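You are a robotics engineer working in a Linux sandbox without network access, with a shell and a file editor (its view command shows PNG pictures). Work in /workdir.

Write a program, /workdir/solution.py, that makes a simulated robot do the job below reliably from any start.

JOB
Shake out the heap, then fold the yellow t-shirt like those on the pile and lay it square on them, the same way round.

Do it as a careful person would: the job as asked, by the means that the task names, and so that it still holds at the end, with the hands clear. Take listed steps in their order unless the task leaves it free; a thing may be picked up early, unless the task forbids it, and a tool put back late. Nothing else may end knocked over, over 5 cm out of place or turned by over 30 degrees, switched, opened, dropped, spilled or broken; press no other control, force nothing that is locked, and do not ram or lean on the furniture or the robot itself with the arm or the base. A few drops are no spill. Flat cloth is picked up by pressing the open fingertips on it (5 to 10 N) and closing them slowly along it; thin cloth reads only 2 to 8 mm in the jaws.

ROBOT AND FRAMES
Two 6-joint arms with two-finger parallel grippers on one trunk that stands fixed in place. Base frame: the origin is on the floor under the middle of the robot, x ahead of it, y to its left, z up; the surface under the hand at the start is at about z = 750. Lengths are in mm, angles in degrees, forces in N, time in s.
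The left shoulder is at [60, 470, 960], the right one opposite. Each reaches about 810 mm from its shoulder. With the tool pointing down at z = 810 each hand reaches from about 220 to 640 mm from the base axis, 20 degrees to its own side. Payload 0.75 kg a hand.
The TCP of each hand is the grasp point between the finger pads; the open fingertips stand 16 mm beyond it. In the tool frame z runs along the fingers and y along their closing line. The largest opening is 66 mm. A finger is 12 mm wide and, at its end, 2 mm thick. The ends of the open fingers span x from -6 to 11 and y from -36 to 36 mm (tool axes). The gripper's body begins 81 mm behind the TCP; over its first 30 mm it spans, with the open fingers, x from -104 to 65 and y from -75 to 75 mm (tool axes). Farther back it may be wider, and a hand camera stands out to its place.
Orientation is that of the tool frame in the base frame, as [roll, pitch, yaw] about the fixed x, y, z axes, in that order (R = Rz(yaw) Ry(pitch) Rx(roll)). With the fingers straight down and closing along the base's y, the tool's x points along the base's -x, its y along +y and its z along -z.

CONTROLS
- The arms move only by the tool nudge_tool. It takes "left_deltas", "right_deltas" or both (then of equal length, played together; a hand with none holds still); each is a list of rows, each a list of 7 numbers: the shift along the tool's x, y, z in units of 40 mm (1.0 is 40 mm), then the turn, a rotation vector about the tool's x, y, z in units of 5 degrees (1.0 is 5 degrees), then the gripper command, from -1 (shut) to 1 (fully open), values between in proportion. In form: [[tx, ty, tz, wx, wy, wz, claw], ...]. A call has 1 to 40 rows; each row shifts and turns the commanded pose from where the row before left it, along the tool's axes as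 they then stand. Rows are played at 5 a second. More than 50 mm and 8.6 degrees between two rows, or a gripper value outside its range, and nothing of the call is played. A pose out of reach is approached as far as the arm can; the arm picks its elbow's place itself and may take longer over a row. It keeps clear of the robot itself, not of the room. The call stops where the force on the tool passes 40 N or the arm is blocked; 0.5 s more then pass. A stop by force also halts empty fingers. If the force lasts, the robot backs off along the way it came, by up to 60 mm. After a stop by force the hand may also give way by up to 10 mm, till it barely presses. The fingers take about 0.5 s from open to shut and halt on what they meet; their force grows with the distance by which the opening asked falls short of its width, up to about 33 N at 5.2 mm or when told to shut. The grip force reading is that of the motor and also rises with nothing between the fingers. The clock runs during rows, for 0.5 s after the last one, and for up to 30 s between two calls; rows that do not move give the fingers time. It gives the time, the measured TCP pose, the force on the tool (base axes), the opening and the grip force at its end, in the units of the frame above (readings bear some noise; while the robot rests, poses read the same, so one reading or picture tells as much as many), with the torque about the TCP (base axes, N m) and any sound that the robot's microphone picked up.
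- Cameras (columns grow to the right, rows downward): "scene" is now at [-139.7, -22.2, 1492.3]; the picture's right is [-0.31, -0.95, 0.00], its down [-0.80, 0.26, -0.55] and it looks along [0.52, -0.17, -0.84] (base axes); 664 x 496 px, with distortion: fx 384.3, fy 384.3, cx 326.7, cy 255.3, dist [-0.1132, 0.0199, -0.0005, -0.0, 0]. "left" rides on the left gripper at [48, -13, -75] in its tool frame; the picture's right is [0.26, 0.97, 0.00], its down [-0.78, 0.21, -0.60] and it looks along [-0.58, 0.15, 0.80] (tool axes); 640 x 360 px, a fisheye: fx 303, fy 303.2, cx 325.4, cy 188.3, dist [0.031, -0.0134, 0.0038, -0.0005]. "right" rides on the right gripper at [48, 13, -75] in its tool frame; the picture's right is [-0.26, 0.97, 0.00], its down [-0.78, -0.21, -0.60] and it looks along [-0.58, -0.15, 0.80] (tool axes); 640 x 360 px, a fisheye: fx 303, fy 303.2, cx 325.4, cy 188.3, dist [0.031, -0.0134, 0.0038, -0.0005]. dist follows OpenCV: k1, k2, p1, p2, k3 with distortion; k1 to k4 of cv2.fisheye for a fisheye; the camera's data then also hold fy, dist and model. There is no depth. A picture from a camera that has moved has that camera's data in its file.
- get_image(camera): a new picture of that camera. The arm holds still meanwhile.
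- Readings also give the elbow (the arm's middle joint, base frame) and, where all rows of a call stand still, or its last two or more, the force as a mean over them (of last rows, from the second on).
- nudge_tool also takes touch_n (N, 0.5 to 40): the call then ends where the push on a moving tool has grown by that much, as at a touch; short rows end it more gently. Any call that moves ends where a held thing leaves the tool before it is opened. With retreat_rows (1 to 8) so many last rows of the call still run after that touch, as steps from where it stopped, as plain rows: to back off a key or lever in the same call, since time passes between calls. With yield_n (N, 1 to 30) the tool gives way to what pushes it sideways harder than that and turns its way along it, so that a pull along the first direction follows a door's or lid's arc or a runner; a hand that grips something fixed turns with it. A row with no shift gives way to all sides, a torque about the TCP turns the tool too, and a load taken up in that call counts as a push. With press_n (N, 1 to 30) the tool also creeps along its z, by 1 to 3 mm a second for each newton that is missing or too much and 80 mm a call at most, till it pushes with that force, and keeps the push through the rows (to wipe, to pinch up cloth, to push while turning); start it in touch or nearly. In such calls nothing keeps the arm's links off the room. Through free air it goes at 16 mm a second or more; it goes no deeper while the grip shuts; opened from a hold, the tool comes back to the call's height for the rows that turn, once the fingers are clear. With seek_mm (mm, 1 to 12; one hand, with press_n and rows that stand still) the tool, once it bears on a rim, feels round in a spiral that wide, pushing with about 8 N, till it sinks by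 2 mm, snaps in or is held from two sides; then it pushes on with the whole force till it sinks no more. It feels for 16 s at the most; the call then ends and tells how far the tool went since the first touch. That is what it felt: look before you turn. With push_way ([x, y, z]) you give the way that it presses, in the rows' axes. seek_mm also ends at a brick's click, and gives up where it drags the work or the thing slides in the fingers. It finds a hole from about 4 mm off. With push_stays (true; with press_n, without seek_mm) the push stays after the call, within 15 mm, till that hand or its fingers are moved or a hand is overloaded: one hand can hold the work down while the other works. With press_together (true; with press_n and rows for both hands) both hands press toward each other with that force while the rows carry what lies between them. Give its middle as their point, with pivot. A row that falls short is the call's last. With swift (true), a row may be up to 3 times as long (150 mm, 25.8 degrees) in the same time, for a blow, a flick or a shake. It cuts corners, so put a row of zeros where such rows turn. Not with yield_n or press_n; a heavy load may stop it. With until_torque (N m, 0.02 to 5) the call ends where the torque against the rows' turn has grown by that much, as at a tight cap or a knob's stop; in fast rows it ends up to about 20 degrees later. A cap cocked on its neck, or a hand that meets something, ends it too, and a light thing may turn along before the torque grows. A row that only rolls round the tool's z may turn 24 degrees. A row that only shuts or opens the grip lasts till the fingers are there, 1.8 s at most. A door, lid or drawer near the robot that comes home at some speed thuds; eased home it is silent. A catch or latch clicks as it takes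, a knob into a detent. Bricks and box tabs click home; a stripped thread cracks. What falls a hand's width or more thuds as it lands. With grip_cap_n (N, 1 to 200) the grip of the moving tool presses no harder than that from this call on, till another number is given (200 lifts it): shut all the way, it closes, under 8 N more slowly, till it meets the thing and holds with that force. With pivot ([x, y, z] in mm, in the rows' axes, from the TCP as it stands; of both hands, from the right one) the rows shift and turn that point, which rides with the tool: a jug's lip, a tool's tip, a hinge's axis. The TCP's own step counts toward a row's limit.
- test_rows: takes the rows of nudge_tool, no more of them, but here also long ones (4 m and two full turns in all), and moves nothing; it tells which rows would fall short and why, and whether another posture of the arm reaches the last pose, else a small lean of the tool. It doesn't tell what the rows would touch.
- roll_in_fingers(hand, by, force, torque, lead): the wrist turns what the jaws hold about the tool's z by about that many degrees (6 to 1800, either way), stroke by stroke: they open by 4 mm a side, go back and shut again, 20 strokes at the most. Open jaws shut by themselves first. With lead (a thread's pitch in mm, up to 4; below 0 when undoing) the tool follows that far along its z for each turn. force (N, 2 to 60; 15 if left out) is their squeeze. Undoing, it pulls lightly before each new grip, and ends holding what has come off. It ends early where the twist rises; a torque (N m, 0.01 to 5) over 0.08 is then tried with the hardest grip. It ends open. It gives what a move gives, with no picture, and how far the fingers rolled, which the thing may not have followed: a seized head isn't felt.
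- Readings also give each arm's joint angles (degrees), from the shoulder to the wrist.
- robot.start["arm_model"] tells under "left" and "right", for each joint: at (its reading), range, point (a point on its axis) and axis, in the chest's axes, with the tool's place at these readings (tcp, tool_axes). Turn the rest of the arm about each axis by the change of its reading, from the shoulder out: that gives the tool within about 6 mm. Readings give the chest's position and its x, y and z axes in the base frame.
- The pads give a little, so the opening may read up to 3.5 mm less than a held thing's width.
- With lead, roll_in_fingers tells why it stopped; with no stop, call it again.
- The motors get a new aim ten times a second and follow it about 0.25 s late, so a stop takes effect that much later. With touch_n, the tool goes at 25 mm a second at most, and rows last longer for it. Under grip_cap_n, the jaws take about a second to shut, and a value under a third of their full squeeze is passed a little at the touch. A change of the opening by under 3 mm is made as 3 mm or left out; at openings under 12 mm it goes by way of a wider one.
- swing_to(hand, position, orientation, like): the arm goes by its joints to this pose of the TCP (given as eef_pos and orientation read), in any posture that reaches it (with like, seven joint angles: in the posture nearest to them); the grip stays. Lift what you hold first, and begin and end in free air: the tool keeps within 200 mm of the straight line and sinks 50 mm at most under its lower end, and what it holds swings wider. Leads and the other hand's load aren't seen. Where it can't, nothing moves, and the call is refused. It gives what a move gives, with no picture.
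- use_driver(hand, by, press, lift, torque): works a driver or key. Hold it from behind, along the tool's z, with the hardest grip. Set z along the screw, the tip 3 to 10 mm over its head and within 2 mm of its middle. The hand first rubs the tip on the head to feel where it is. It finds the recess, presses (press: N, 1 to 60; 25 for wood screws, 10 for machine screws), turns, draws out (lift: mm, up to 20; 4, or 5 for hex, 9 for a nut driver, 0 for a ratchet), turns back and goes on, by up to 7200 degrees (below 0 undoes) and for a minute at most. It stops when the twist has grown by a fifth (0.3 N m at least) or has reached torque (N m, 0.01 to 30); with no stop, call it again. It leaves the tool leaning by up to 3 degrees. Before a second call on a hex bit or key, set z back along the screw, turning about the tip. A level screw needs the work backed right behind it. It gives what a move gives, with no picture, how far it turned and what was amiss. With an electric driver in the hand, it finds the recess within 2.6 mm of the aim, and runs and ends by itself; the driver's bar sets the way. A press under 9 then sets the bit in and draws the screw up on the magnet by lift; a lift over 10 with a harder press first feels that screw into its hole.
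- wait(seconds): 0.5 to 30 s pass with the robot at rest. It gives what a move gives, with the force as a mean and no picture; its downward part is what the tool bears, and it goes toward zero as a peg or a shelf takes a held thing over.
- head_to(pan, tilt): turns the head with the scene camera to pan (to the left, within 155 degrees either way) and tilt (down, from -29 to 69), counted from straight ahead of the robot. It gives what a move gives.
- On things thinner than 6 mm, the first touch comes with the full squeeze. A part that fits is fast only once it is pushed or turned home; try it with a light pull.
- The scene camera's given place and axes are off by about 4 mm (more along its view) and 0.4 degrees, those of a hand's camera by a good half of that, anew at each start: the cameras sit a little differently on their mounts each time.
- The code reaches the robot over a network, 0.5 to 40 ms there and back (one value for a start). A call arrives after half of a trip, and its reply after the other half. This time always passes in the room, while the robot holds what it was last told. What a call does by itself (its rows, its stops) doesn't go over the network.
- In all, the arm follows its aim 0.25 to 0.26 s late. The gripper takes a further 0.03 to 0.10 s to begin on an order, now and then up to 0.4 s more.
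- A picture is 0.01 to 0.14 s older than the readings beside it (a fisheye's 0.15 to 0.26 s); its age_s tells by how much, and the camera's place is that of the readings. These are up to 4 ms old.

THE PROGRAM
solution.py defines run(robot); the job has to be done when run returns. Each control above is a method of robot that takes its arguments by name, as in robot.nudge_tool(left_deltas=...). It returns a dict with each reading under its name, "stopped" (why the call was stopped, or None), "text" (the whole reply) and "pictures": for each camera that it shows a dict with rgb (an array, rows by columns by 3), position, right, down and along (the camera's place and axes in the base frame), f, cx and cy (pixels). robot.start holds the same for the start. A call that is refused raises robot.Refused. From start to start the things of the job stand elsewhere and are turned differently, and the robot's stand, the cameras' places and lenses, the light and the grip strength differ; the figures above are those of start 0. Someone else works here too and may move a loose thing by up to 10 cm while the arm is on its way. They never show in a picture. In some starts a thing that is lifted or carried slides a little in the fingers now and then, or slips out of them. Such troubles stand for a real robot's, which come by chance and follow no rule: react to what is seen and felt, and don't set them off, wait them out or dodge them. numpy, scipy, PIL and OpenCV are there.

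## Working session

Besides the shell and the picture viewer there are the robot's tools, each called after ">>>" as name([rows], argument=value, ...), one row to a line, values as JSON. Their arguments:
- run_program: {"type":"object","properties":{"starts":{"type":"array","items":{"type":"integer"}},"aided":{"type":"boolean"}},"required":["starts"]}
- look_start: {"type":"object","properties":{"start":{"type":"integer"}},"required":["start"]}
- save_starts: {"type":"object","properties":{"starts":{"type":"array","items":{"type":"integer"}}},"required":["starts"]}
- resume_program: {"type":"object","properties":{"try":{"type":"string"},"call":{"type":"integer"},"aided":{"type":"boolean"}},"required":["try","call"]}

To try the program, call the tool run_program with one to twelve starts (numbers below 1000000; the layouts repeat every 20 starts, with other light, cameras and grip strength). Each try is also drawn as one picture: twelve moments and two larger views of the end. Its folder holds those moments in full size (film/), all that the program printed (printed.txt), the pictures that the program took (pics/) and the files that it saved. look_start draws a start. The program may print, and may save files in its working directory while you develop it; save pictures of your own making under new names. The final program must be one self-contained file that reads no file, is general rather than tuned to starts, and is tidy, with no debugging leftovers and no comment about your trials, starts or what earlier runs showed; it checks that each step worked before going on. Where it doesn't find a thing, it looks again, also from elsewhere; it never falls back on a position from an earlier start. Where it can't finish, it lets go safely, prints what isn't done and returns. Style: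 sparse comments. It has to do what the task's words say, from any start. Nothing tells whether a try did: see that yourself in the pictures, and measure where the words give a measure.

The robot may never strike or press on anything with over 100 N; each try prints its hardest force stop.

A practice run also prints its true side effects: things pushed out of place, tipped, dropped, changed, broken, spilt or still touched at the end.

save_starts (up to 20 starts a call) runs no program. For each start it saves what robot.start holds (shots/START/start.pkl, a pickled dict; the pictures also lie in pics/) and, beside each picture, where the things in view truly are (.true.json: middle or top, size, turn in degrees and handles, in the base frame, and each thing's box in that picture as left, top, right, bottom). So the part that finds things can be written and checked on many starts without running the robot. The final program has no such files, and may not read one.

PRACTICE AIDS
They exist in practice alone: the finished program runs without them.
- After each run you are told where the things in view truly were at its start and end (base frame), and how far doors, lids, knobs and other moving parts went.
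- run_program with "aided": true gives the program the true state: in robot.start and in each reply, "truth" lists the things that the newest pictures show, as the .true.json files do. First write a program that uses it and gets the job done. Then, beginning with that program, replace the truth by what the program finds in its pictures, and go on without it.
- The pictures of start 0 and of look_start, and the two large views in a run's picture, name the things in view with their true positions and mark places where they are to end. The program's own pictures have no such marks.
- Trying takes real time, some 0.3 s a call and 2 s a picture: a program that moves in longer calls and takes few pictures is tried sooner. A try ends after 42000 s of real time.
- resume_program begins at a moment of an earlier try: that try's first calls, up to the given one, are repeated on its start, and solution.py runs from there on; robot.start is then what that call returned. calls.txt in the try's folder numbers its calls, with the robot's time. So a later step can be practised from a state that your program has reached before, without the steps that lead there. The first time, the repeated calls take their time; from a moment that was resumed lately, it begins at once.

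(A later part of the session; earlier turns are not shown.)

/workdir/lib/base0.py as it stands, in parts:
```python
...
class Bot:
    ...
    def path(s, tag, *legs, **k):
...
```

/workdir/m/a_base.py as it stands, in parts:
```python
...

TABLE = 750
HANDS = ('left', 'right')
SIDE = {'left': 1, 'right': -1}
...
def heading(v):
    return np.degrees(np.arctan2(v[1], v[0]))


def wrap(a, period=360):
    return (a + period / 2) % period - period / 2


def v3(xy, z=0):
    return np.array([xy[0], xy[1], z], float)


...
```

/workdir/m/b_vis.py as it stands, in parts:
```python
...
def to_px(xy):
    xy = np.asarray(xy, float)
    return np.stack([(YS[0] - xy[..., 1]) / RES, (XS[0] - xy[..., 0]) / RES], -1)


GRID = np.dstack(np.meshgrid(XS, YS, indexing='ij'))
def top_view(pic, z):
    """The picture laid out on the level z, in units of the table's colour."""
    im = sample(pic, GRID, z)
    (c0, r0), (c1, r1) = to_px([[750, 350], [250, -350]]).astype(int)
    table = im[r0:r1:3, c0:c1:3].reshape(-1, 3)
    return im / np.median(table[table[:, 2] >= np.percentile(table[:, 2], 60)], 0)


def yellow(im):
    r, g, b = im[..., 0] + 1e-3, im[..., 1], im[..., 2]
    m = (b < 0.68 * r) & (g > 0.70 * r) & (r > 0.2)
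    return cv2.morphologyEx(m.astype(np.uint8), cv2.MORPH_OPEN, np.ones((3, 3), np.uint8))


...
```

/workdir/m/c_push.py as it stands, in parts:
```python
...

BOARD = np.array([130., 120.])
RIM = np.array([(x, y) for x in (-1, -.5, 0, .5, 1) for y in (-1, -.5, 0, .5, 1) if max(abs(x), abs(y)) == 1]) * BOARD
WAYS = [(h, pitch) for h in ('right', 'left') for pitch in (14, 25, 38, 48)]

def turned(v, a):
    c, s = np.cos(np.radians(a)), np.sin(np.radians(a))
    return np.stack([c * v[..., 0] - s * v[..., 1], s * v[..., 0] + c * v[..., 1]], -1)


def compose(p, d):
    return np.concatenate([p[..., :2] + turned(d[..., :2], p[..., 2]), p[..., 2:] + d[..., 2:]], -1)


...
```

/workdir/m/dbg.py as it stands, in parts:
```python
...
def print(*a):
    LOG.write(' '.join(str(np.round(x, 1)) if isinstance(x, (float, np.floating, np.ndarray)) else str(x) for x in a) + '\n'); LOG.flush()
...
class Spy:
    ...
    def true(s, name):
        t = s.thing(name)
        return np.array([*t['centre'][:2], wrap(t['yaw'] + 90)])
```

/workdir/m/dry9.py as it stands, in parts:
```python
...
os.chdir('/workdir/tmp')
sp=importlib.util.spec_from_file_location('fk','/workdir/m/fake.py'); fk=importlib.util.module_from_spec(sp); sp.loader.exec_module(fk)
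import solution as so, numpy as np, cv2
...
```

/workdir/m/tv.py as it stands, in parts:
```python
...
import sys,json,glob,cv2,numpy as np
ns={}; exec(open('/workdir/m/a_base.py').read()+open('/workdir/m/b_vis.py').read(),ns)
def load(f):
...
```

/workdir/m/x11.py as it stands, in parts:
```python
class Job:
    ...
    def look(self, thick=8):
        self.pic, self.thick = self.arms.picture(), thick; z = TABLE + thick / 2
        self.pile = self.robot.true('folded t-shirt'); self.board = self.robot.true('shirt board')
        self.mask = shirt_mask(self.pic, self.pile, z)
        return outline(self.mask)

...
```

View /workdir/tmp/o.png

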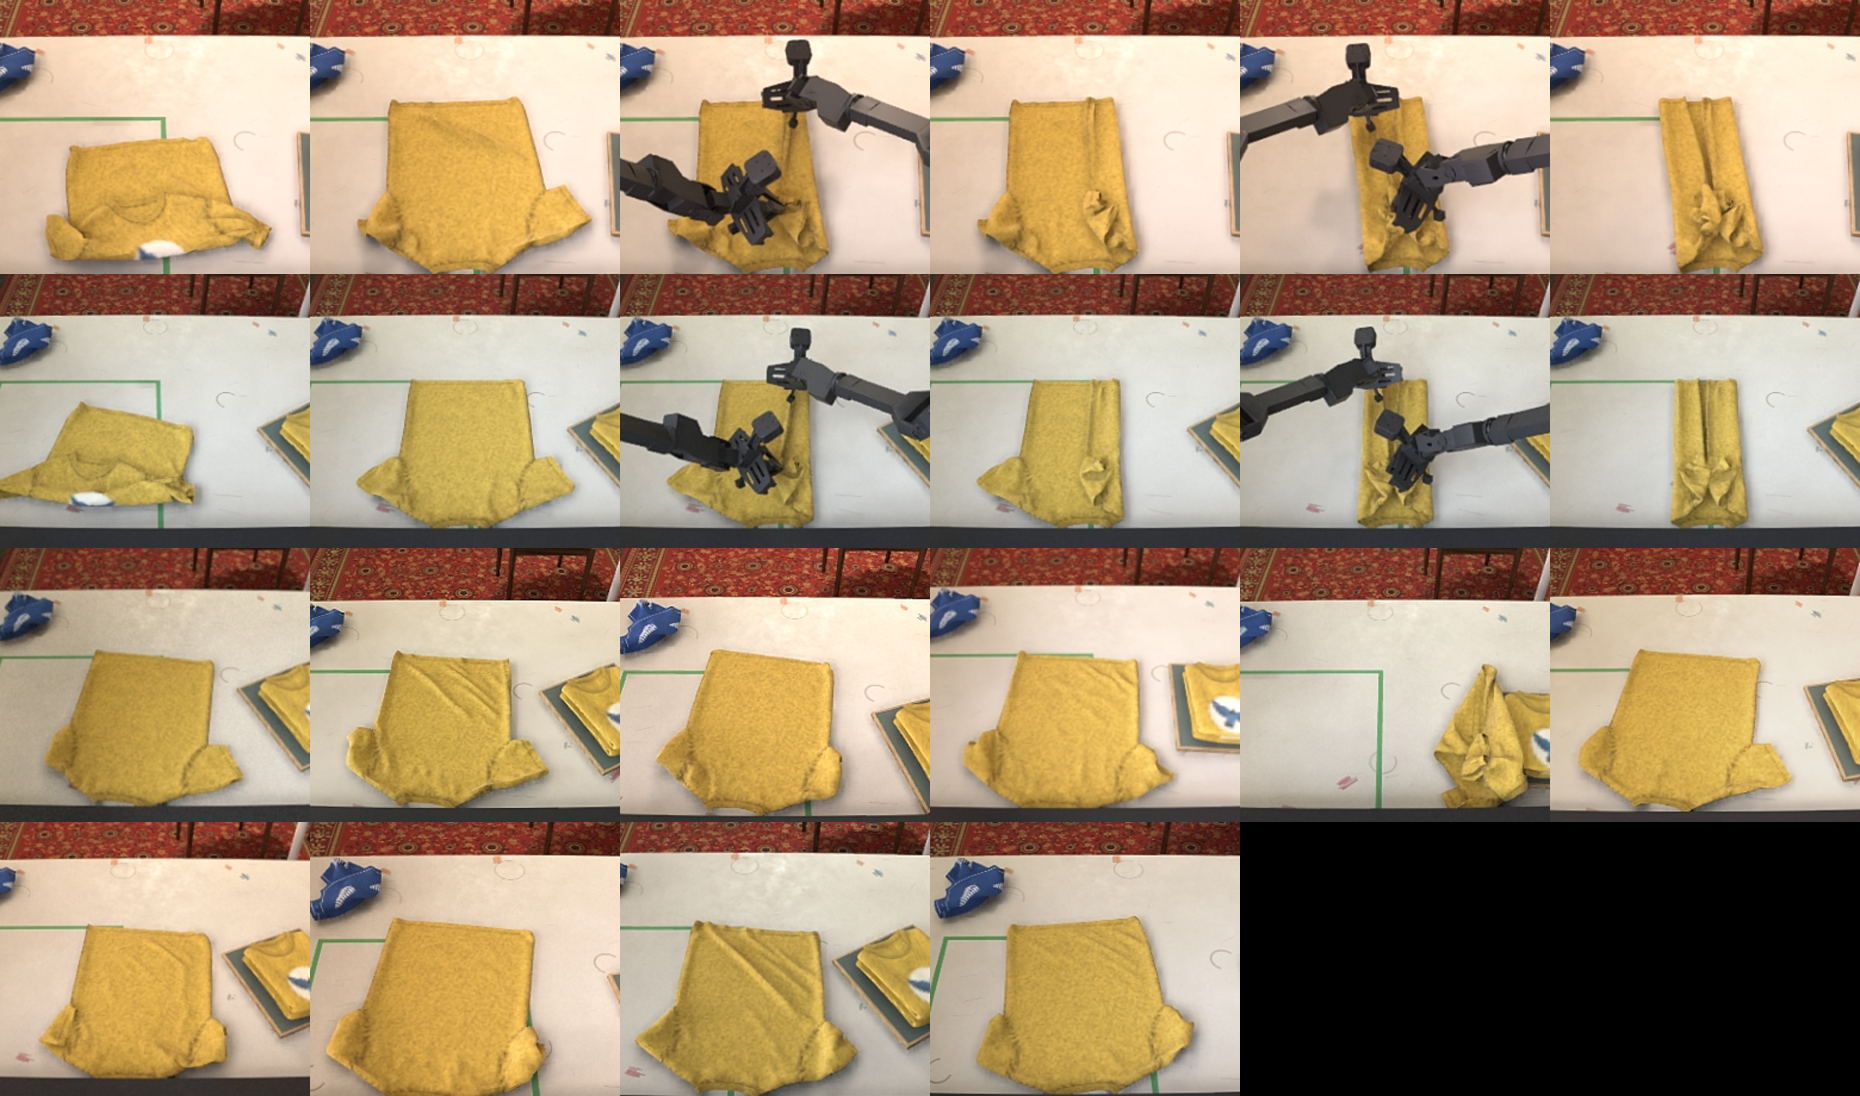

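```bash
cd /workdir; ls shots | tr '\n' ' '; ls shots/0 shots/0/pics; ls runs/008_start3/pics | head -8; python3 - <<'E'
import json,glob
print(open(glob.glob('shots/0/pics/*scene*.true.json')[0]).read()[:1500])
E
cat > m/lab.py <<'E'
import sys,json,glob,cv2,pickle,numpy as np
def lib(*parts):
    ns={}; exec(''.join(open(f'/workdir/m/{p}.py').read() for p in parts),ns); return ns
def load(f):
    d=json.load(open(f[:-4]+'.json')); d={k:(np.array(v) if isinstance(v,list) else v) for k,v in d.items()}
    d['rgb']=cv2.imread(f)[...,::-1].copy(); return d
def truth(s,name):
    T=json.load(open(glob.glob(f'/workdir/shots/{s}/pics/*scene*.true.json')[0]))
    T=T if isinstance(T,list) else T['things']
    t=[t for t in T if t['name']==name]
    return max(t,key=lambda t:t['centre'][2]) if t else None
def mont(T,cols,path='/workdir/tmp/o.png'):
    T=list(T)+[np.zeros_like(T[0])]*(-len(T)%cols)
    cv2.imwrite(path,np.vstack([np.hstack(T[i:i+cols]) for i in range(0,len(T),cols)]))
E
python3 - <<'E'
import sys; sys.path.insert(0,'/workdir/m')
from lab import *
n=lib('a_base','b_vis'); T=[]
for s in range(20):
    f=sorted(glob.glob(f'/workdir/runs/00[2568]_start{s}/pics/*scene.png'))
    f=f[1] if len(f)>1 else glob.glob(f'/workdir/shots/{s}/pics/*scene.png')[0]
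    t=truth(s,'shirt board'); c=np.array(t['centre'][:2])
    U,V=np.meshgrid(np.arange(190,-190,-1.),np.arange(190,-190,-1.),indexing='ij')
    im=n['sample'](load(f),c+np.dstack([U,V]),762)[...,::-1].astype(np.uint8).copy()
    q=n['corners'](np.array([*c,t['yaw']+90]),130,120)-c
    for p in q: cv2.circle(im,(int(190-p[1]),int(190-p[0])),2,(0,0,255),-1)
    cv2.putText(im,str(s)+' '+f.split('/')[3],(5,20),0,.6,(255,0,0),2); T.append(im)
mont(T,5)
E
```

```text
0 1 10 11 12 13 14 15 16 17 18 19 2 3 4 5 6 7 8 9 shots/0:
pics
start.pkl

shots/0/pics:
000_left.json
000_left.png
000_left.true.json
000_right.json
000_right.png
000_right.true.json
000_scene.json
000_scene.png
000_scene.true.json
000_left.json
000_left.png
000_right.json
000_right.png
000_scene.json
000_scene.png
016_scene.json
016_scene.png
{"time_s": 0.0, "things": [{"name": "t-shirt", "centre": [338.0, -33.0, 780.0], "corners": [[392.0, -149.0, 752.0], [447.0, -14.0, 754.0], [304.0, 72.0, 759.0], [238.0, -26.0, 811.0]], "top_z": 850.0, "own_corners": [[312.0, -38.0, 762.0], [333.0, -50.0, 751.0], [383.0, -129.0, 751.0], [327.0, 71.0, 766.0]], "lies_open": 0.22, "neck": [391.0, -21.0, 752.0], "box": [220, 227, 309, 309]}, {"name": "folded t-shirt", "centre": [400.0, -419.0, 793.0], "size": [189.0, 229.0, 21.0], "yaw": -99.0, "tilt": 0, "foot_top_z": [783.0, 804.0], "box": [369, 162, 460, 234]}, {"name": "folded t-shirt", "centre": [401.0, -425.0, 772.0], "size": [189.0, 229.0, 21.0], "yaw": -100.0, "tilt": 0, "foot_top_z": [760.0, 784.0], "box": [368, 178, 456, 240]}, {"name": "shirt board", "centre": [400.0, -417.0, 756.0], "size": [240.0, 260.0, 12.0], "yaw": -99.0, "tilt": 0, "foot_top_z": [750.0, 762.0], "box": [353, 162, 473, 255]}]}
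```

View /workdir/tmp/o.png

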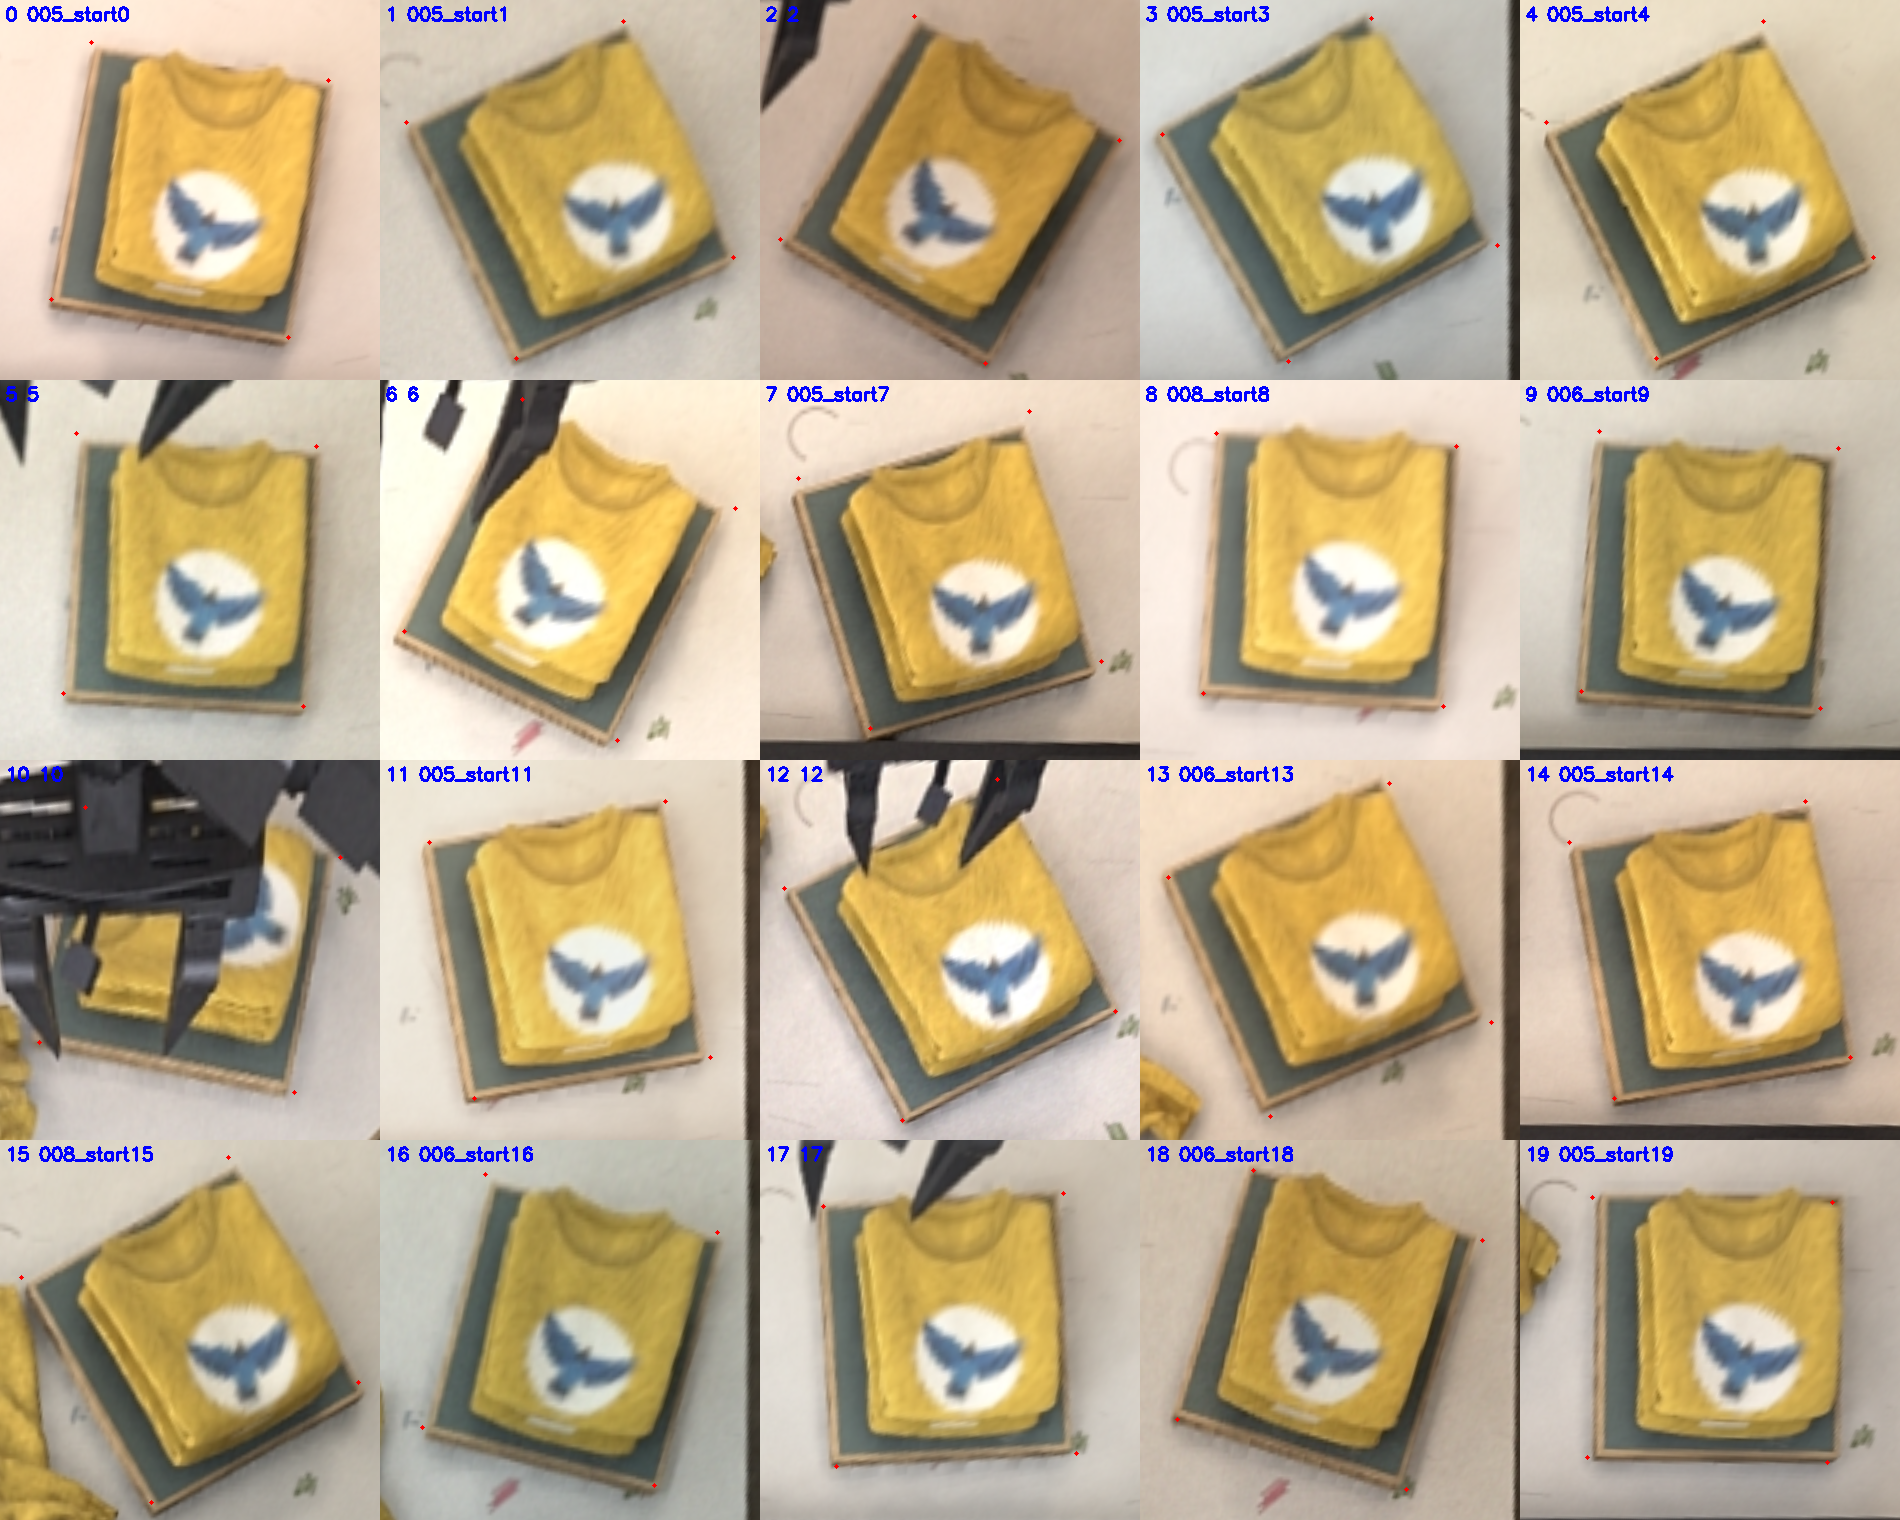

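```bash
cd /workdir; python3 - <<'E'
import sys; sys.path.insert(0,'/workdir/m')
from lab import *
n=lib('a_base','b_vis'); T=[]
np.set_printoptions(precision=2,suppress=True)
for s in range(20):
    f=sorted(glob.glob(f'/workdir/runs/00[2568]_start{s}/pics/*scene.png'))
    f=f[1] if len(f)>1 else glob.glob(f'/workdir/shots/{s}/pics/*scene.png')[0]
    t=truth(s,'shirt board'); c=np.array(t['centre'][:2])
    im=n['top_view'](load(f),762)
    d=np.linalg.norm(n['GRID']-c,axis=-1)
    q=im[(d<150)&(im[...,2]>0.95*im[...,0])&(im[...,0]<.65)&(d>100)&(im[...,0]>.25)]
    m=np.median(q,0); 
    px=n['to_px'](np.array([180,0.])).astype(int); pl=im[px[1]-3:px[1]+3,px[0]-30:px[0]+30].reshape(-1,3).mean(0)
    print(s,len(q),m,m[1]/m[0],m[2]/m[0],np.percentile(q[:,1]/q[:,0],[15,85]),'platform',pl)
E
```

```text
0 1669 [0.43 0.47 0.47] 1.1044612 1.1093165 [1.05 1.11] platform [0.25 0.25 0.27]
1 1688 [0.41 0.46 0.46] 1.1370173 1.1356516 [1.07 1.15] platform [0.24 0.25 0.27]
2 1754 [0.39 0.43 0.43] 1.0842744 1.0930009 [1.05 1.14] platform [0.24 0.24 0.26]
3 1940 [0.4  0.45 0.45] 1.1395348 1.1416491 [1.07 1.15] platform [0.22 0.23 0.25]
4 1766 [0.37 0.41 0.4 ] 1.1168413 1.0953782 [1.07 1.14] platform [0.23 0.23 0.25]
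5 1564 [0.43 0.48 0.46] 1.1149379 1.0892019 [1.07 1.15] platform [0.26 0.27 0.3 ]
6 1549 [0.37 0.38 0.38] 1.030851 1.021691 [0.96 1.07] platform [0.28 0.27 0.29]
7 1678 [0.35 0.4  0.4 ] 1.1278361 1.1320465 [1.06 1.13] platform [0.22 0.22 0.23]
8 1568 [0.45 0.5  0.5 ] 1.1121845 1.0976435 [1.06 1.12] platform [0.23 0.23 0.24]
9 1710 [0.4  0.45 0.45] 1.1337079 1.1311213 [1.06 1.14] platform [0.21 0.21 0.23]
10 2675 [0.38 0.41 0.42] 1.076454 1.1084279 [1.01 1.13] platform [0.25 0.26 0.28]
11 1613 [0.46 0.49 0.49] 1.0734243 1.0616702 [1.05 1.08] platform [0.26 0.25 0.27]
12 2191 [0.42 0.48 0.5 ] 1.1410196 1.1840359 [1.03 1.16] platform [0.26 0.27 0.31]
13 1769 [0.39 0.43 0.43] 1.1117021 1.0957992 [1.02 1.11] platform [0.22 0.22 0.24]
14 1816 [0.43 0.48 0.48] 1.11809 1.1192498 [1.06 1.13] platform [0.23 0.23 0.24]
15 1570 [0.37 0.42 0.42] 1.1257795 1.1216931 [1.06 1.14] platform [0.22 0.22 0.25]
16 1563 [0.4  0.45 0.44] 1.1277908 1.1082982 [1.07 1.15] platform [0.24 0.24 0.27]
17 1951 [0.43 0.49 0.5 ] 1.1320964 1.1536883 [1.06 1.15] platform [0.25 0.25 0.28]
18 1742 [0.41 0.46 0.44] 1.101179 1.0693662 [1.06 1.13] platform [0.24 0.24 0.26]
19 1674 [0.43 0.49 0.49] 1.1487778 1.1597518 [1.09 1.16] platform [0.23 0.23 0.26]
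```

```bash
cd /workdir; cat > m/b2_board.py <<'E'


BOARD = np.array([130., 120.])


def lookup(im, xy):
    px = to_px(xy)
    return ndi.map_coordinates(im, [px[..., 1], px[..., 0]], order=1)


def ring(inset, count=24):
    t, (hu, hv) = np.linspace(-1, 1, count), BOARD - inset
    return np.concatenate([np.column_stack(np.broadcast_arrays(u * hu, v * hv))
                           for u, v in ((t, 1), (t, -1), (1, t), (-1, t))])


def placed(poses, points):
    return poses[..., None, :2] + turned(points, poses[..., None, 2])


def around(pose, shifts, turns):
    return pose + np.stack(np.meshgrid(shifts, shifts, turns), -1).reshape(-1, 3)


def find_board(pic, last=None):
    """Middle and collar heading of the pile's board, a slate face in a light rim, or None."""
    im = top_view(pic, TABLE + 12)
    r, g, b = im[..., 0], im[..., 1], im[..., 2]
    slate = ((r > .27) & (r < .6) & (b > .93 * r) & (g > .97 * r) & (abs(g - b) < .1 * g)).astype(np.float32)
    cloth = yellow(im).astype(np.float32)
    band = cv2.blur(slate * cv2.dilate(cloth, np.ones((31, 31), np.uint8)), (5, 5))
    bare = cv2.blur((b > .62).astype(np.float32), (5, 5))
    seeds = GRID[::5, ::5][(cv2.blur(cloth, (70, 70)) > .4)[::5, ::5] & (cv2.blur(band, (130, 130)) > .03)[::5, ::5]]
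    if not len(seeds):
        return None
    poses = np.array([(*p, a) for p in seeds for a in range(0, 90, 6)])
    score = lookup(band, placed(poses, ring(12, 9))).mean(-1) + lookup(bare - band, placed(poses, ring(-8, 9))).mean(-1)
    pose = poses[score.argmax()]
    ways = pose[2] + 90 * np.arange(4)
    if last is None:
        top = top_view(pic, PILE_TOP - 6)
        print_ = top[..., 2] > .8 * top[..., 0]
        inside = np.linalg.norm(GRID - pose[:2], axis=-1) < 85
        last = (0, 0, heading(pose[:2] - GRID[print_ & inside].mean(0)) if (print_ & inside).any() else 0)
    pose[2] = wrap(min(ways, key=lambda a: abs(wrap(a - last[2]))))
    for step in (3, 1):
        poses = around(pose, step * np.arange(-5., 6), step * np.arange(-2, 2.1, .5))
        face = placed(poses, ring(10))
        rise = (lookup(r, placed(poses, ring(2.5))) - lookup(r, face)).clip(-.1, .35)
        score = (lookup(band, face) * (rise + .1)).mean(-1)
        pose = poses[score.argmax()]
    return pose if score.max() > .04 else None
E
python3 - <<'E'
import re
s=open('/workdir/m/c_push.py').read()
a=open('/workdir/m/a_base.py').read()
if 'def turned' not in a:
    i=s.index('def turned'); j=s.index('def compose')
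    t=s[i:j]; s=s[:i]+s[j:]
    s=s.replace("BOARD = np.array([130., 120.])\n","")
    a=a.replace("def v3(",t+"def v3(").replace("TABLE = 750\n","TABLE, PILE_TOP = 750, 804\n")
    open('/workdir/m/c_push.py','w').write(s); open('/workdir/m/a_base.py','w').write(a)
E
cat > m/t_board.py <<'E'
import sys,time; sys.path.insert(0,'/workdir/m')
from lab import *
n=lib('a_base','b_vis','b2_board'); T=[]
np.set_printoptions(precision=1,suppress=True)
for s in range(20):
    t=truth(s,'shirt board'); c=np.array([*t['centre'][:2],t['yaw']+90]); out=[]
    for f in glob.glob(f'/workdir/shots/{s}/pics/*scene.png')+sorted(glob.glob(f'/workdir/runs/00[68]_start{s}/pics/*scene.png'))[1::4]:
        t0=time.time(); p=n['find_board'](load(f)); dt=time.time()-t0
        out.append(None if p is None else str(np.r_[p[:2]-c[:2],n['wrap'](p[2]-c[2])]))
    print(s,'%.2f'%dt,*out)
E
python3 m/t_board.py
```

```text
0 0.11 [-2.  -3.  -0.5] [-2.  -4.  -0.5] [-2.  -5.  -0.5] [-2.  -3.  -0.5] [ -2.   -4.  179.5]
1 0.10 [ 1.  -3.  -0.5] [ 1.  -3.  -0.5] [ 1.  -3.  -0.5] [-27.   35.   89.5] [ 1. -3.  0.] [ 1.  -3.  -0.5]
2 0.09 [ 1. -5.  0.]
3 0.10 [7. 4. 0.] [6. 4. 0.] [6. 4. 0.] [-5. 24.  0.] [6. 5. 0.] [6. 4. 0.]
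4 0.10 [-4.  -4.   0.5] [-5.  -2.   0.5] [-5.  -2.   0.5] [-4.  -4.   0.5] [-28.   25.   90.5] [-5.  -1.   0.5]
5 0.10 [-2.  -6.  -0.5]
6 0.10 [ 1. 11.  1.]
7 0.10 [  49.    20.  -179.5] [  69.    25.  -179.5] [  65.    24.  -179.5] None None [  62.    23.  -179.5]
8 0.10 [ 2.  -4.  -0.5] [ 3. -2. -1.] [ 3. -2. -1.] [ 3. -2. -1.]
9 0.13 [-4.  2.  0.] [-5.  1.  0.] [-4.   0.  -0.5] None None [ 70.  -8. 177.]
10 0.14 None
11 0.11 [3. 3. 0.] [3. 3. 0.] [ 3.   3.  -0.5] [-5. -8. 90.] [ 2.   3.  -0.5] None
12 0.10 [ 3.  -4.   0.5]
13 0.10 [9. 9. 0.] [12.   5.   0.5] [12.  5.  0.] [12.  4.  0.] [12.  5.  0.] [12.  5.  0.] [12.  5.  0.]
14 0.11 [-2. -4.  0.] [-1. -5.  0.] [-1. -5.  0.] [-1. -5.  0.] [-1. -5.  0.] None
15 0.11 [ -7.  -11.   -0.5] [-7.  -6.  -0.5] [-7.  -6.  -0.5] [-7.  -6.  -0.5]
16 0.10 [-46.   -7.  -90.5] [-3.  -7.  -0.5] [-3.  -7.  -0.5] [-76.   12.  179.5]
17 0.10 [6. 2. 0.]
18 0.09 [ 4.   6.  -0.5] [ 7.   3.  -0.5] None [-80.   29.  179.5]
19 0.10 [  2.  -10.    0.5] [  6.  -11.    0.5] [  6.  -11.    0.5] [  6.  -11.    0.5] [  6.  -11.    0.5] [  6.  -11.    0.5]
```

```bash
cd /workdir; sed -i 's/cloth = yellow(im).astype(np.float32)/cloth = ndi.binary_fill_holes(yellow(im)).astype(np.float32)/; s/(cv2.blur(cloth, (70, 70)) > .4)/(cv2.blur(cloth, (90, 90)) > .4)/' m/b2_board.py
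cat > m/t_board.py <<'E'
import sys,time; sys.path.insert(0,'/workdir/m')
from lab import *
n=lib('a_base','b_vis','b2_board'); T=[]
np.set_printoptions(precision=1,suppress=True)
for s in range(20):
    t=truth(s,'shirt board'); c=np.array([*t['centre'][:2],t['yaw']+90]); out=[]
    for f in glob.glob(f'/workdir/shots/{s}/pics/*scene.png')+sorted(glob.glob(f'/workdir/runs/00[68]_start{s}/pics/*scene.png'))[1::4]:
        t0=time.time(); p=n['find_board'](load(f)); dt=time.time()-t0
        out.append(None if p is None else str(np.r_[p[:2]-c[:2],n['wrap'](p[2]-c[2])]))
        if p is None or np.abs(p-c).max()>16:
            U,V=np.meshgrid(np.arange(240,-240,-2.),np.arange(240,-240,-2.),indexing='ij')
            im=n['sample'](load(f),c[:2]+np.dstack([U,V]),762)[...,::-1].astype(np.uint8).copy()
            if p is not None: cv2.polylines(im,[(120-(n['corners'](p,130,120)-c[:2])[:,::-1]/2).astype(np.int32)],True,(0,0,255))
            cv2.putText(im,str(s),(5,20),0,.6,(255,0,0),2); T.append(im)
    print(s,'%.2f'%dt,*out)
mont(T,6)
E
python3 m/t_board.py
```

```text
0 0.13 [-2.  -3.  -0.5] [-2.  -4.  -0.5] [-2.  -5.  -0.5] [-2.  -3.  -0.5] [ -2.   -4.  179.5]
1 0.12 [ 1.  -3.  -0.5] [ 1.  -3.  -0.5] [ 1.  -3.  -0.5] [-27.   35.   89.5] [ 1. -3.  0.] [ 1.  -3.  -0.5]
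2 0.12 [ 1. -5.  0.]
3 0.11 [7. 4. 0.] [6. 4. 0.] [6. 4. 0.] [-5. 24.  0.] [6. 5. 0.] [6. 4. 0.]
4 0.11 [-4.  -4.   0.5] [-5.  -2.   0.5] [-5.  -2.   0.5] [-4.  -4.   0.5] None [-5.  -1.   0.5]
5 0.11 [-2.  -6.  -0.5]
6 0.11 [ -92.   56. -180.]
7 0.12 [  49.    20.  -179.5] [  69.    25.  -179.5] [  65.    24.  -179.5] None None [  62.    23.  -179.5]
8 0.11 [ 2.  -4.  -0.5] [ 3. -2. -1.] [ 3. -2. -1.] [ 3. -2. -1.]
9 0.14 [-4.  2.  0.] [-5.  1.  0.] [-4.   0.  -0.5] None None [ 70.  -8. 177.]
10 0.15 None
11 0.11 [3. 3. 0.] [3. 3. 0.] [ 3.   3.  -0.5] [-5. -8. 90.] [ 2.   3.  -0.5] [ 1.  5. -1.]
12 0.12 [ 3.  -4.   0.5]
13 0.11 [9. 9. 0.] [12.   5.   0.5] [12.  5.  0.] [12.  4.  0.] [12.  5.  0.] [12.  5.  0.] [12.  5.  0.]
14 0.11 [-2. -4.  0.] [-1. -5.  0.] [-1. -5.  0.] [-1. -5.  0.] [-1. -5.  0.] None
15 0.12 [ -7.  -11.   -0.5] [-7.  -6.  -0.5] [-7.  -6.  -0.5] [-7.  -6.  -0.5]
16 0.11 [-110.    22.    -1.5] [-3.  -7.  -0.5] [-3.  -7.  -0.5] [-76.   12.  179.5]
17 0.11 [6. 2. 0.]
18 0.10 [ 4.   6.  -0.5] [ 7.   3.  -0.5] None [-80.   29.  179.5]
19 0.11 [  2.  -10.    0.5] [  6.  -11.    0.5] [  6.  -11.    0.5] [  6.  -11.    0.5] [  6.  -11.    0.5] [  6.  -11.    0.5]
```

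View /workdir/tmp/o.png

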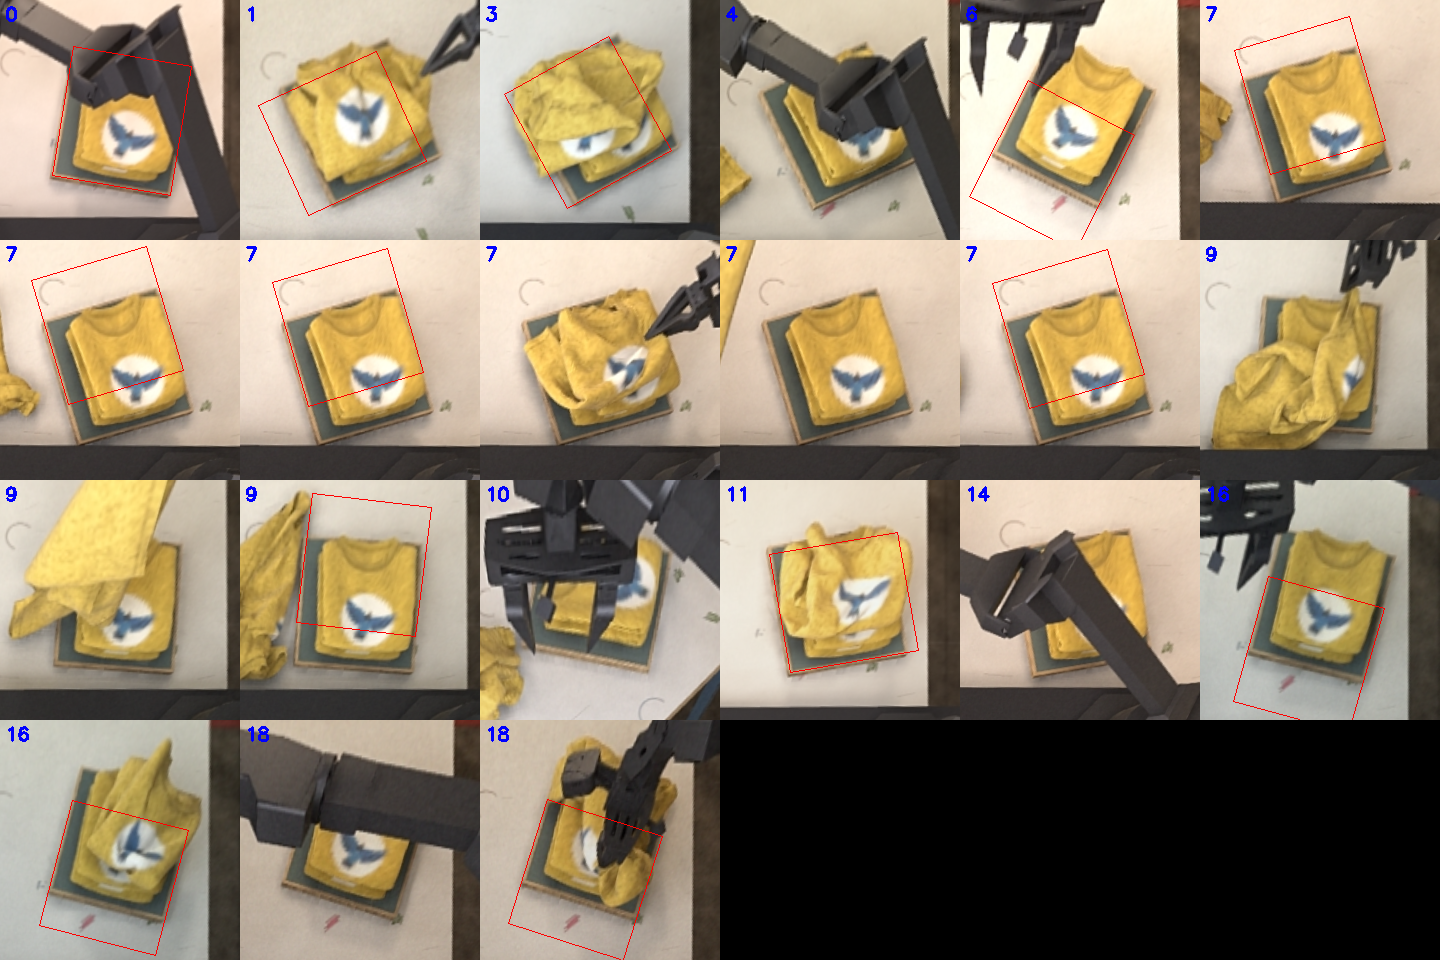

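```bash
cd /workdir; python3 - <<'E'
s=open('m/b2_board.py').read()
s=s.replace("bare = cv2.blur((b > .62).astype(np.float32), (5, 5))","bare = cv2.blur((b > .6) * (1 - cloth), (5, 5))")
s=s.replace("""    score = lookup(band, placed(poses, ring(12, 9))).mean(-1) + lookup(bare - band, placed(poses, ring(-8, 9))).mean(-1)
""","""    score = (lookup(band - bare, placed(poses, ring(15, 12))) - lookup(band, placed(poses, ring(-5, 12)))).mean(-1)
""")
open('m/b2_board.py','w').write(s)
E
python3 m/t_board.py
```

```text
0 0.13 [-2.  -3.  -0.5] [-2.  -4.  -0.5] [-2.  -5.  -0.5] [-2.  -3.  -0.5] [ -2.   -4.  179.5]
1 0.12 [ 1.  -3.  -0.5] [ 1.  -3.  -0.5] [ 1.  -3.  -0.5] [ -3.  -17.  -90.5] [ 1. -3.  0.] [ 1.  -3.  -0.5]
2 0.11 [ 1. -5.  0.]
3 0.11 [7. 4. 0.] [6. 4. 0.] [6. 4. 0.] [6. 5. 0.] [6. 5. 0.] [6. 4. 0.]
4 0.11 [-4.  -4.   0.5] [-5.  -2.   0.5] [-5.  -2.   0.5] [-4.  -4.   0.5] None [-5.  -1.   0.5]
5 0.11 [-2.  -6.  -0.5]
6 0.11 [ 1. 11.  1.]
7 0.12 [-5.   4.   0.5] [-29.   -4.    0.5] [-29.   -4.    0.5] [-15.  -10.   90.5] None [-29.   -4.    0.5]
8 0.10 [ 2.  -4.  -0.5] [ 3. -2. -1.] [ 3. -2. -1.] [ 3. -2. -1.]
9 0.15 [-4.  2.  0.] [-5.  1.  0.] [-4.   0.  -0.5] None [-4.   1.  -0.5] [-4.  1.  0.]
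10 0.14 [16.  -5.  89.5]
11 0.11 [3. 3. 0.] [3. 3. 0.] [ 3.   3.  -0.5] [3. 4. 0.] [ 2.   3.  -0.5] None
12 0.11 [ 3.  -4.   0.5]
13 0.11 [9. 9. 0.] [12.   5.   0.5] [12.  5.  0.] [12.  4.  0.] [12.  5.  0.] [12.  5.  0.] [12.  5.  0.]
14 0.11 [-2. -4.  0.] [-1. -5.  0.] [-1. -5.  0.] [-1. -5.  0.] [-1. -5.  0.] [ 28. 432. 162.]
15 0.12 [ -7.  -11.   -0.5] [-7.  -6.  -0.5] [-7.  -6.  -0.5] [-7.  -6.  -0.5]
16 0.11 [-4.  -7.  -0.5] [-3.  -7.  -0.5] [-3.  -7.  -0.5] [-3.  -7.  -0.5]
17 0.11 [6. 2. 0.]
18 0.09 [ 4.   6.  -0.5] [7. 3. 0.] None [-6.  -5.  89.5]
19 0.11 [  2.  -10.    0.5] [  6.  -11.    0.5] [  6.  -11.    0.5] [  6.  -11.    0.5] [  6.  -11.    0.5] [  6.  -11.    0.5]
```

```bash
cd /workdir; python3 - <<'E'
s=open('m/b2_board.py').read()
s=s.replace("slate = ((r > .27) & (r < .6) & (b > .93 * r) & (g > .97 * r) & (abs(g - b) < .1 * g)).astype(np.float32)","slate = ((r > .2) & (r < .6) & (b > .93 * r) & (g > np.where(r > .3, .97, 1.04) * r) & (abs(g - b) < .1 * g)).astype(np.float32)")
s=s.replace("    return pose if score.max()","    find_board.score = score.max()\n    return pose if score.max()")
open('m/b2_board.py','w').write(s)
s=open('m/t_board.py').read()
s=s.replace("out.append(None if p is None else str(np.r_[p[:2]-c[:2],n['wrap'](p[2]-c[2])]))","out.append(('None' if p is None else str(np.r_[p[:2]-c[:2],n['wrap'](p[2]-c[2])].round().astype(int)))+'%.2f'%n['find_board'].score)")
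open('m/t_board.py','w').write(s)
E
python3 m/t_board.py; python3 - <<'E'
import sys; sys.path.insert(0,'/workdir/m')
from lab import *
n=lib('a_base','b_vis','b2_board')
for f in ['runs/023_start3/pics/118_scene.png','runs/024_start3/pics/113_scene.png']+sorted(glob.glob('runs/019_start3/pics/*scene.png'))[-2:]+sorted(glob.glob('runs/014_start3/pics/*scene.png'))[-8:]:
    print(f,n['find_board'](load(f),(0,0,10)),n['find_board'].score)
E
```

```text
0 0.12 [-2 -3  0]0.17 [-2 -4  0]0.17 [-2 -5  0]0.17 [-2 -3  0]0.17 [ -2  -4 180]0.16
1 0.12 [ 1 -3  0]0.16 [ 1 -3  0]0.17 [ 1 -3  0]0.16 [ -3 -17 -90]0.08 [ 1 -3  0]0.17 [ 1 -3  0]0.18
2 0.12 [ 1 -5  0]0.18
3 0.11 [7 4 0]0.17 [6 4 0]0.17 [6 4 0]0.17 [6 5 0]0.09 [6 5 0]0.18 [6 4 0]0.17
4 0.11 [-4 -4  0]0.16 [-5 -2  0]0.15 [-5 -2  0]0.15 [-4 -4  0]0.16 None0.00 [-5 -1  0]0.16
5 0.11 [-2 -6  0]0.17
6 0.11 [ 0 10  0]0.12
7 0.12 [-5  4  0]0.16 [-8  2  0]0.15 [-9  2  0]0.16 [-9  3  0]0.11 None0.11 [-8  2  0]0.16
8 0.11 [ 2 -4  0]0.18 [ 3 -2 -1]0.16 [ 3 -2 -1]0.17 [ 3 -2 -1]0.17
9 0.15 [-4  2  0]0.16 [-5  1  0]0.16 [-4  0  0]0.16 [-13  -7  89]0.05 [-4  1  0]0.09 [-4  1  0]0.15
10 0.12 [16 -5 90]0.11
11 0.10 [3 3 0]0.16 [3 3 0]0.15 [3 3 0]0.17 [3 4 0]0.11 [2 3 0]0.17 None0.03
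12 0.12 [ 3 -4  0]0.20
13 0.11 [9 9 0]0.14 [12  5  0]0.13 [12  5  0]0.13 [12  4  0]0.12 [12  5  0]0.13 [12  5  0]0.14 [12  5  0]0.13
14 0.10 [-2 -4  0]0.19 [-1 -5  0]0.18 [-1 -5  0]0.18 [-1 -5  0]0.18 [-1 -5  0]0.18 None0.01
15 0.13 [ -7 -11   0]0.17 [-7 -6  0]0.18 [-7 -6  0]0.17 [-7 -6  0]0.17
16 0.12 [-4 -7  0]0.16 [-3 -7  0]0.18 [-3 -7  0]0.17 [-3 -7  0]0.17
17 0.12 [6 2 0]0.19
18 0.10 [4 6 0]0.18 [7 4 0]0.17 None0.00 [-6 -5 90]0.11
19 0.12 [  2 -10   0]0.20 [  6 -11   0]0.21 [  6 -11   0]0.21 [  6 -11   0]0.20 [  6 -11   0]0.20 [  6 -11   0]0.21
runs/023_start3/pics/118_scene.png [ 378. -270.    7.] 0.11463901
runs/024_start3/pics/113_scene.png [ 378. -270.    7.] 0.18365681
runs/019_start3/pics/096_scene.png [ 373.  -234.     2.5] 0.20343381
runs/019_start3/pics/104_scene.png [ 373.  -234.     2.5] 0.19142707
runs/014_start3/pics/086_scene.png [ 377. -270.    7.] 0.19082618
runs/014_start3/pics/098_scene.png [ 377. -270.    7.] 0.2049611
runs/014_start3/pics/101_scene.png [ 377.  -271.     7.5] 0.076331526
runs/014_start3/pics/103_scene.png [ 364. -254.   15.] 0.047189485
runs/014_start3/pics/108_scene.png [ 377. -270.    7.] 0.10027396
runs/014_start3/pics/109_scene.png [ 377. -270.    7.] 0.10032209
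runs/014_start3/pics/118_scene.png [ 438. -438.   27.] 0.07174609
runs/014_start3/pics/119_scene.png [ 438. -438.   27.] 0.07112593
```

```bash
cd /workdir; sed -i 's/(cv2.blur(band, (130, 130)) > .03)/(cv2.blur(band, (130, 130)) > .012)/; s/score.max() > .04/score.max() > .05/' m/b2_board.py; python3 - <<'E'
import sys; sys.path.insert(0,'/workdir/m')
from lab import *
n=lib('a_base','b_vis','b2_board'); T=[]
for s in range(20):
    f=glob.glob(f'/workdir/shots/{s}/pics/*scene.png')[0]; pic=load(f)
    t=truth(s,'t-shirt'); c=np.array(t['centre'][:2]); b=truth(s,'shirt board'); pile=np.array([*b['centre'][:2],b['yaw']+90])
    U,V=np.meshgrid(np.arange(190,-190,-1.),np.arange(190,-190,-1.),indexing='ij')
    im=n['sample'](pic,c+np.dstack([U,V]),758)[...,::-1].astype(np.uint8).copy()
    P=lambda p:(int(190-(p[1]-c[1])),int(190-(p[0]-c[0])))
    for q in t['own_corners'][2:]: cv2.circle(im,P(q),3,(0,0,255),-1)
    C=n['outline'](n['shirt_mask'](pic,pile,758))
    cv2.polylines(im,[np.array([P(p) for p in C])],True,(255,0,0))
    D=np.linalg.norm(C[:,None]-C,axis=-1); i,j=np.unravel_index(D.argmax(),D.shape)
    for q in (C[i],C[j]): cv2.circle(im,P(q),5,(0,128,0),2)
    cv2.putText(im,str(s)+' %d %d'%tuple(c),(5,20),0,.6,(255,0,0),2); T.append(im)
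mont(T,5)
E
```

```text
(no output)
```

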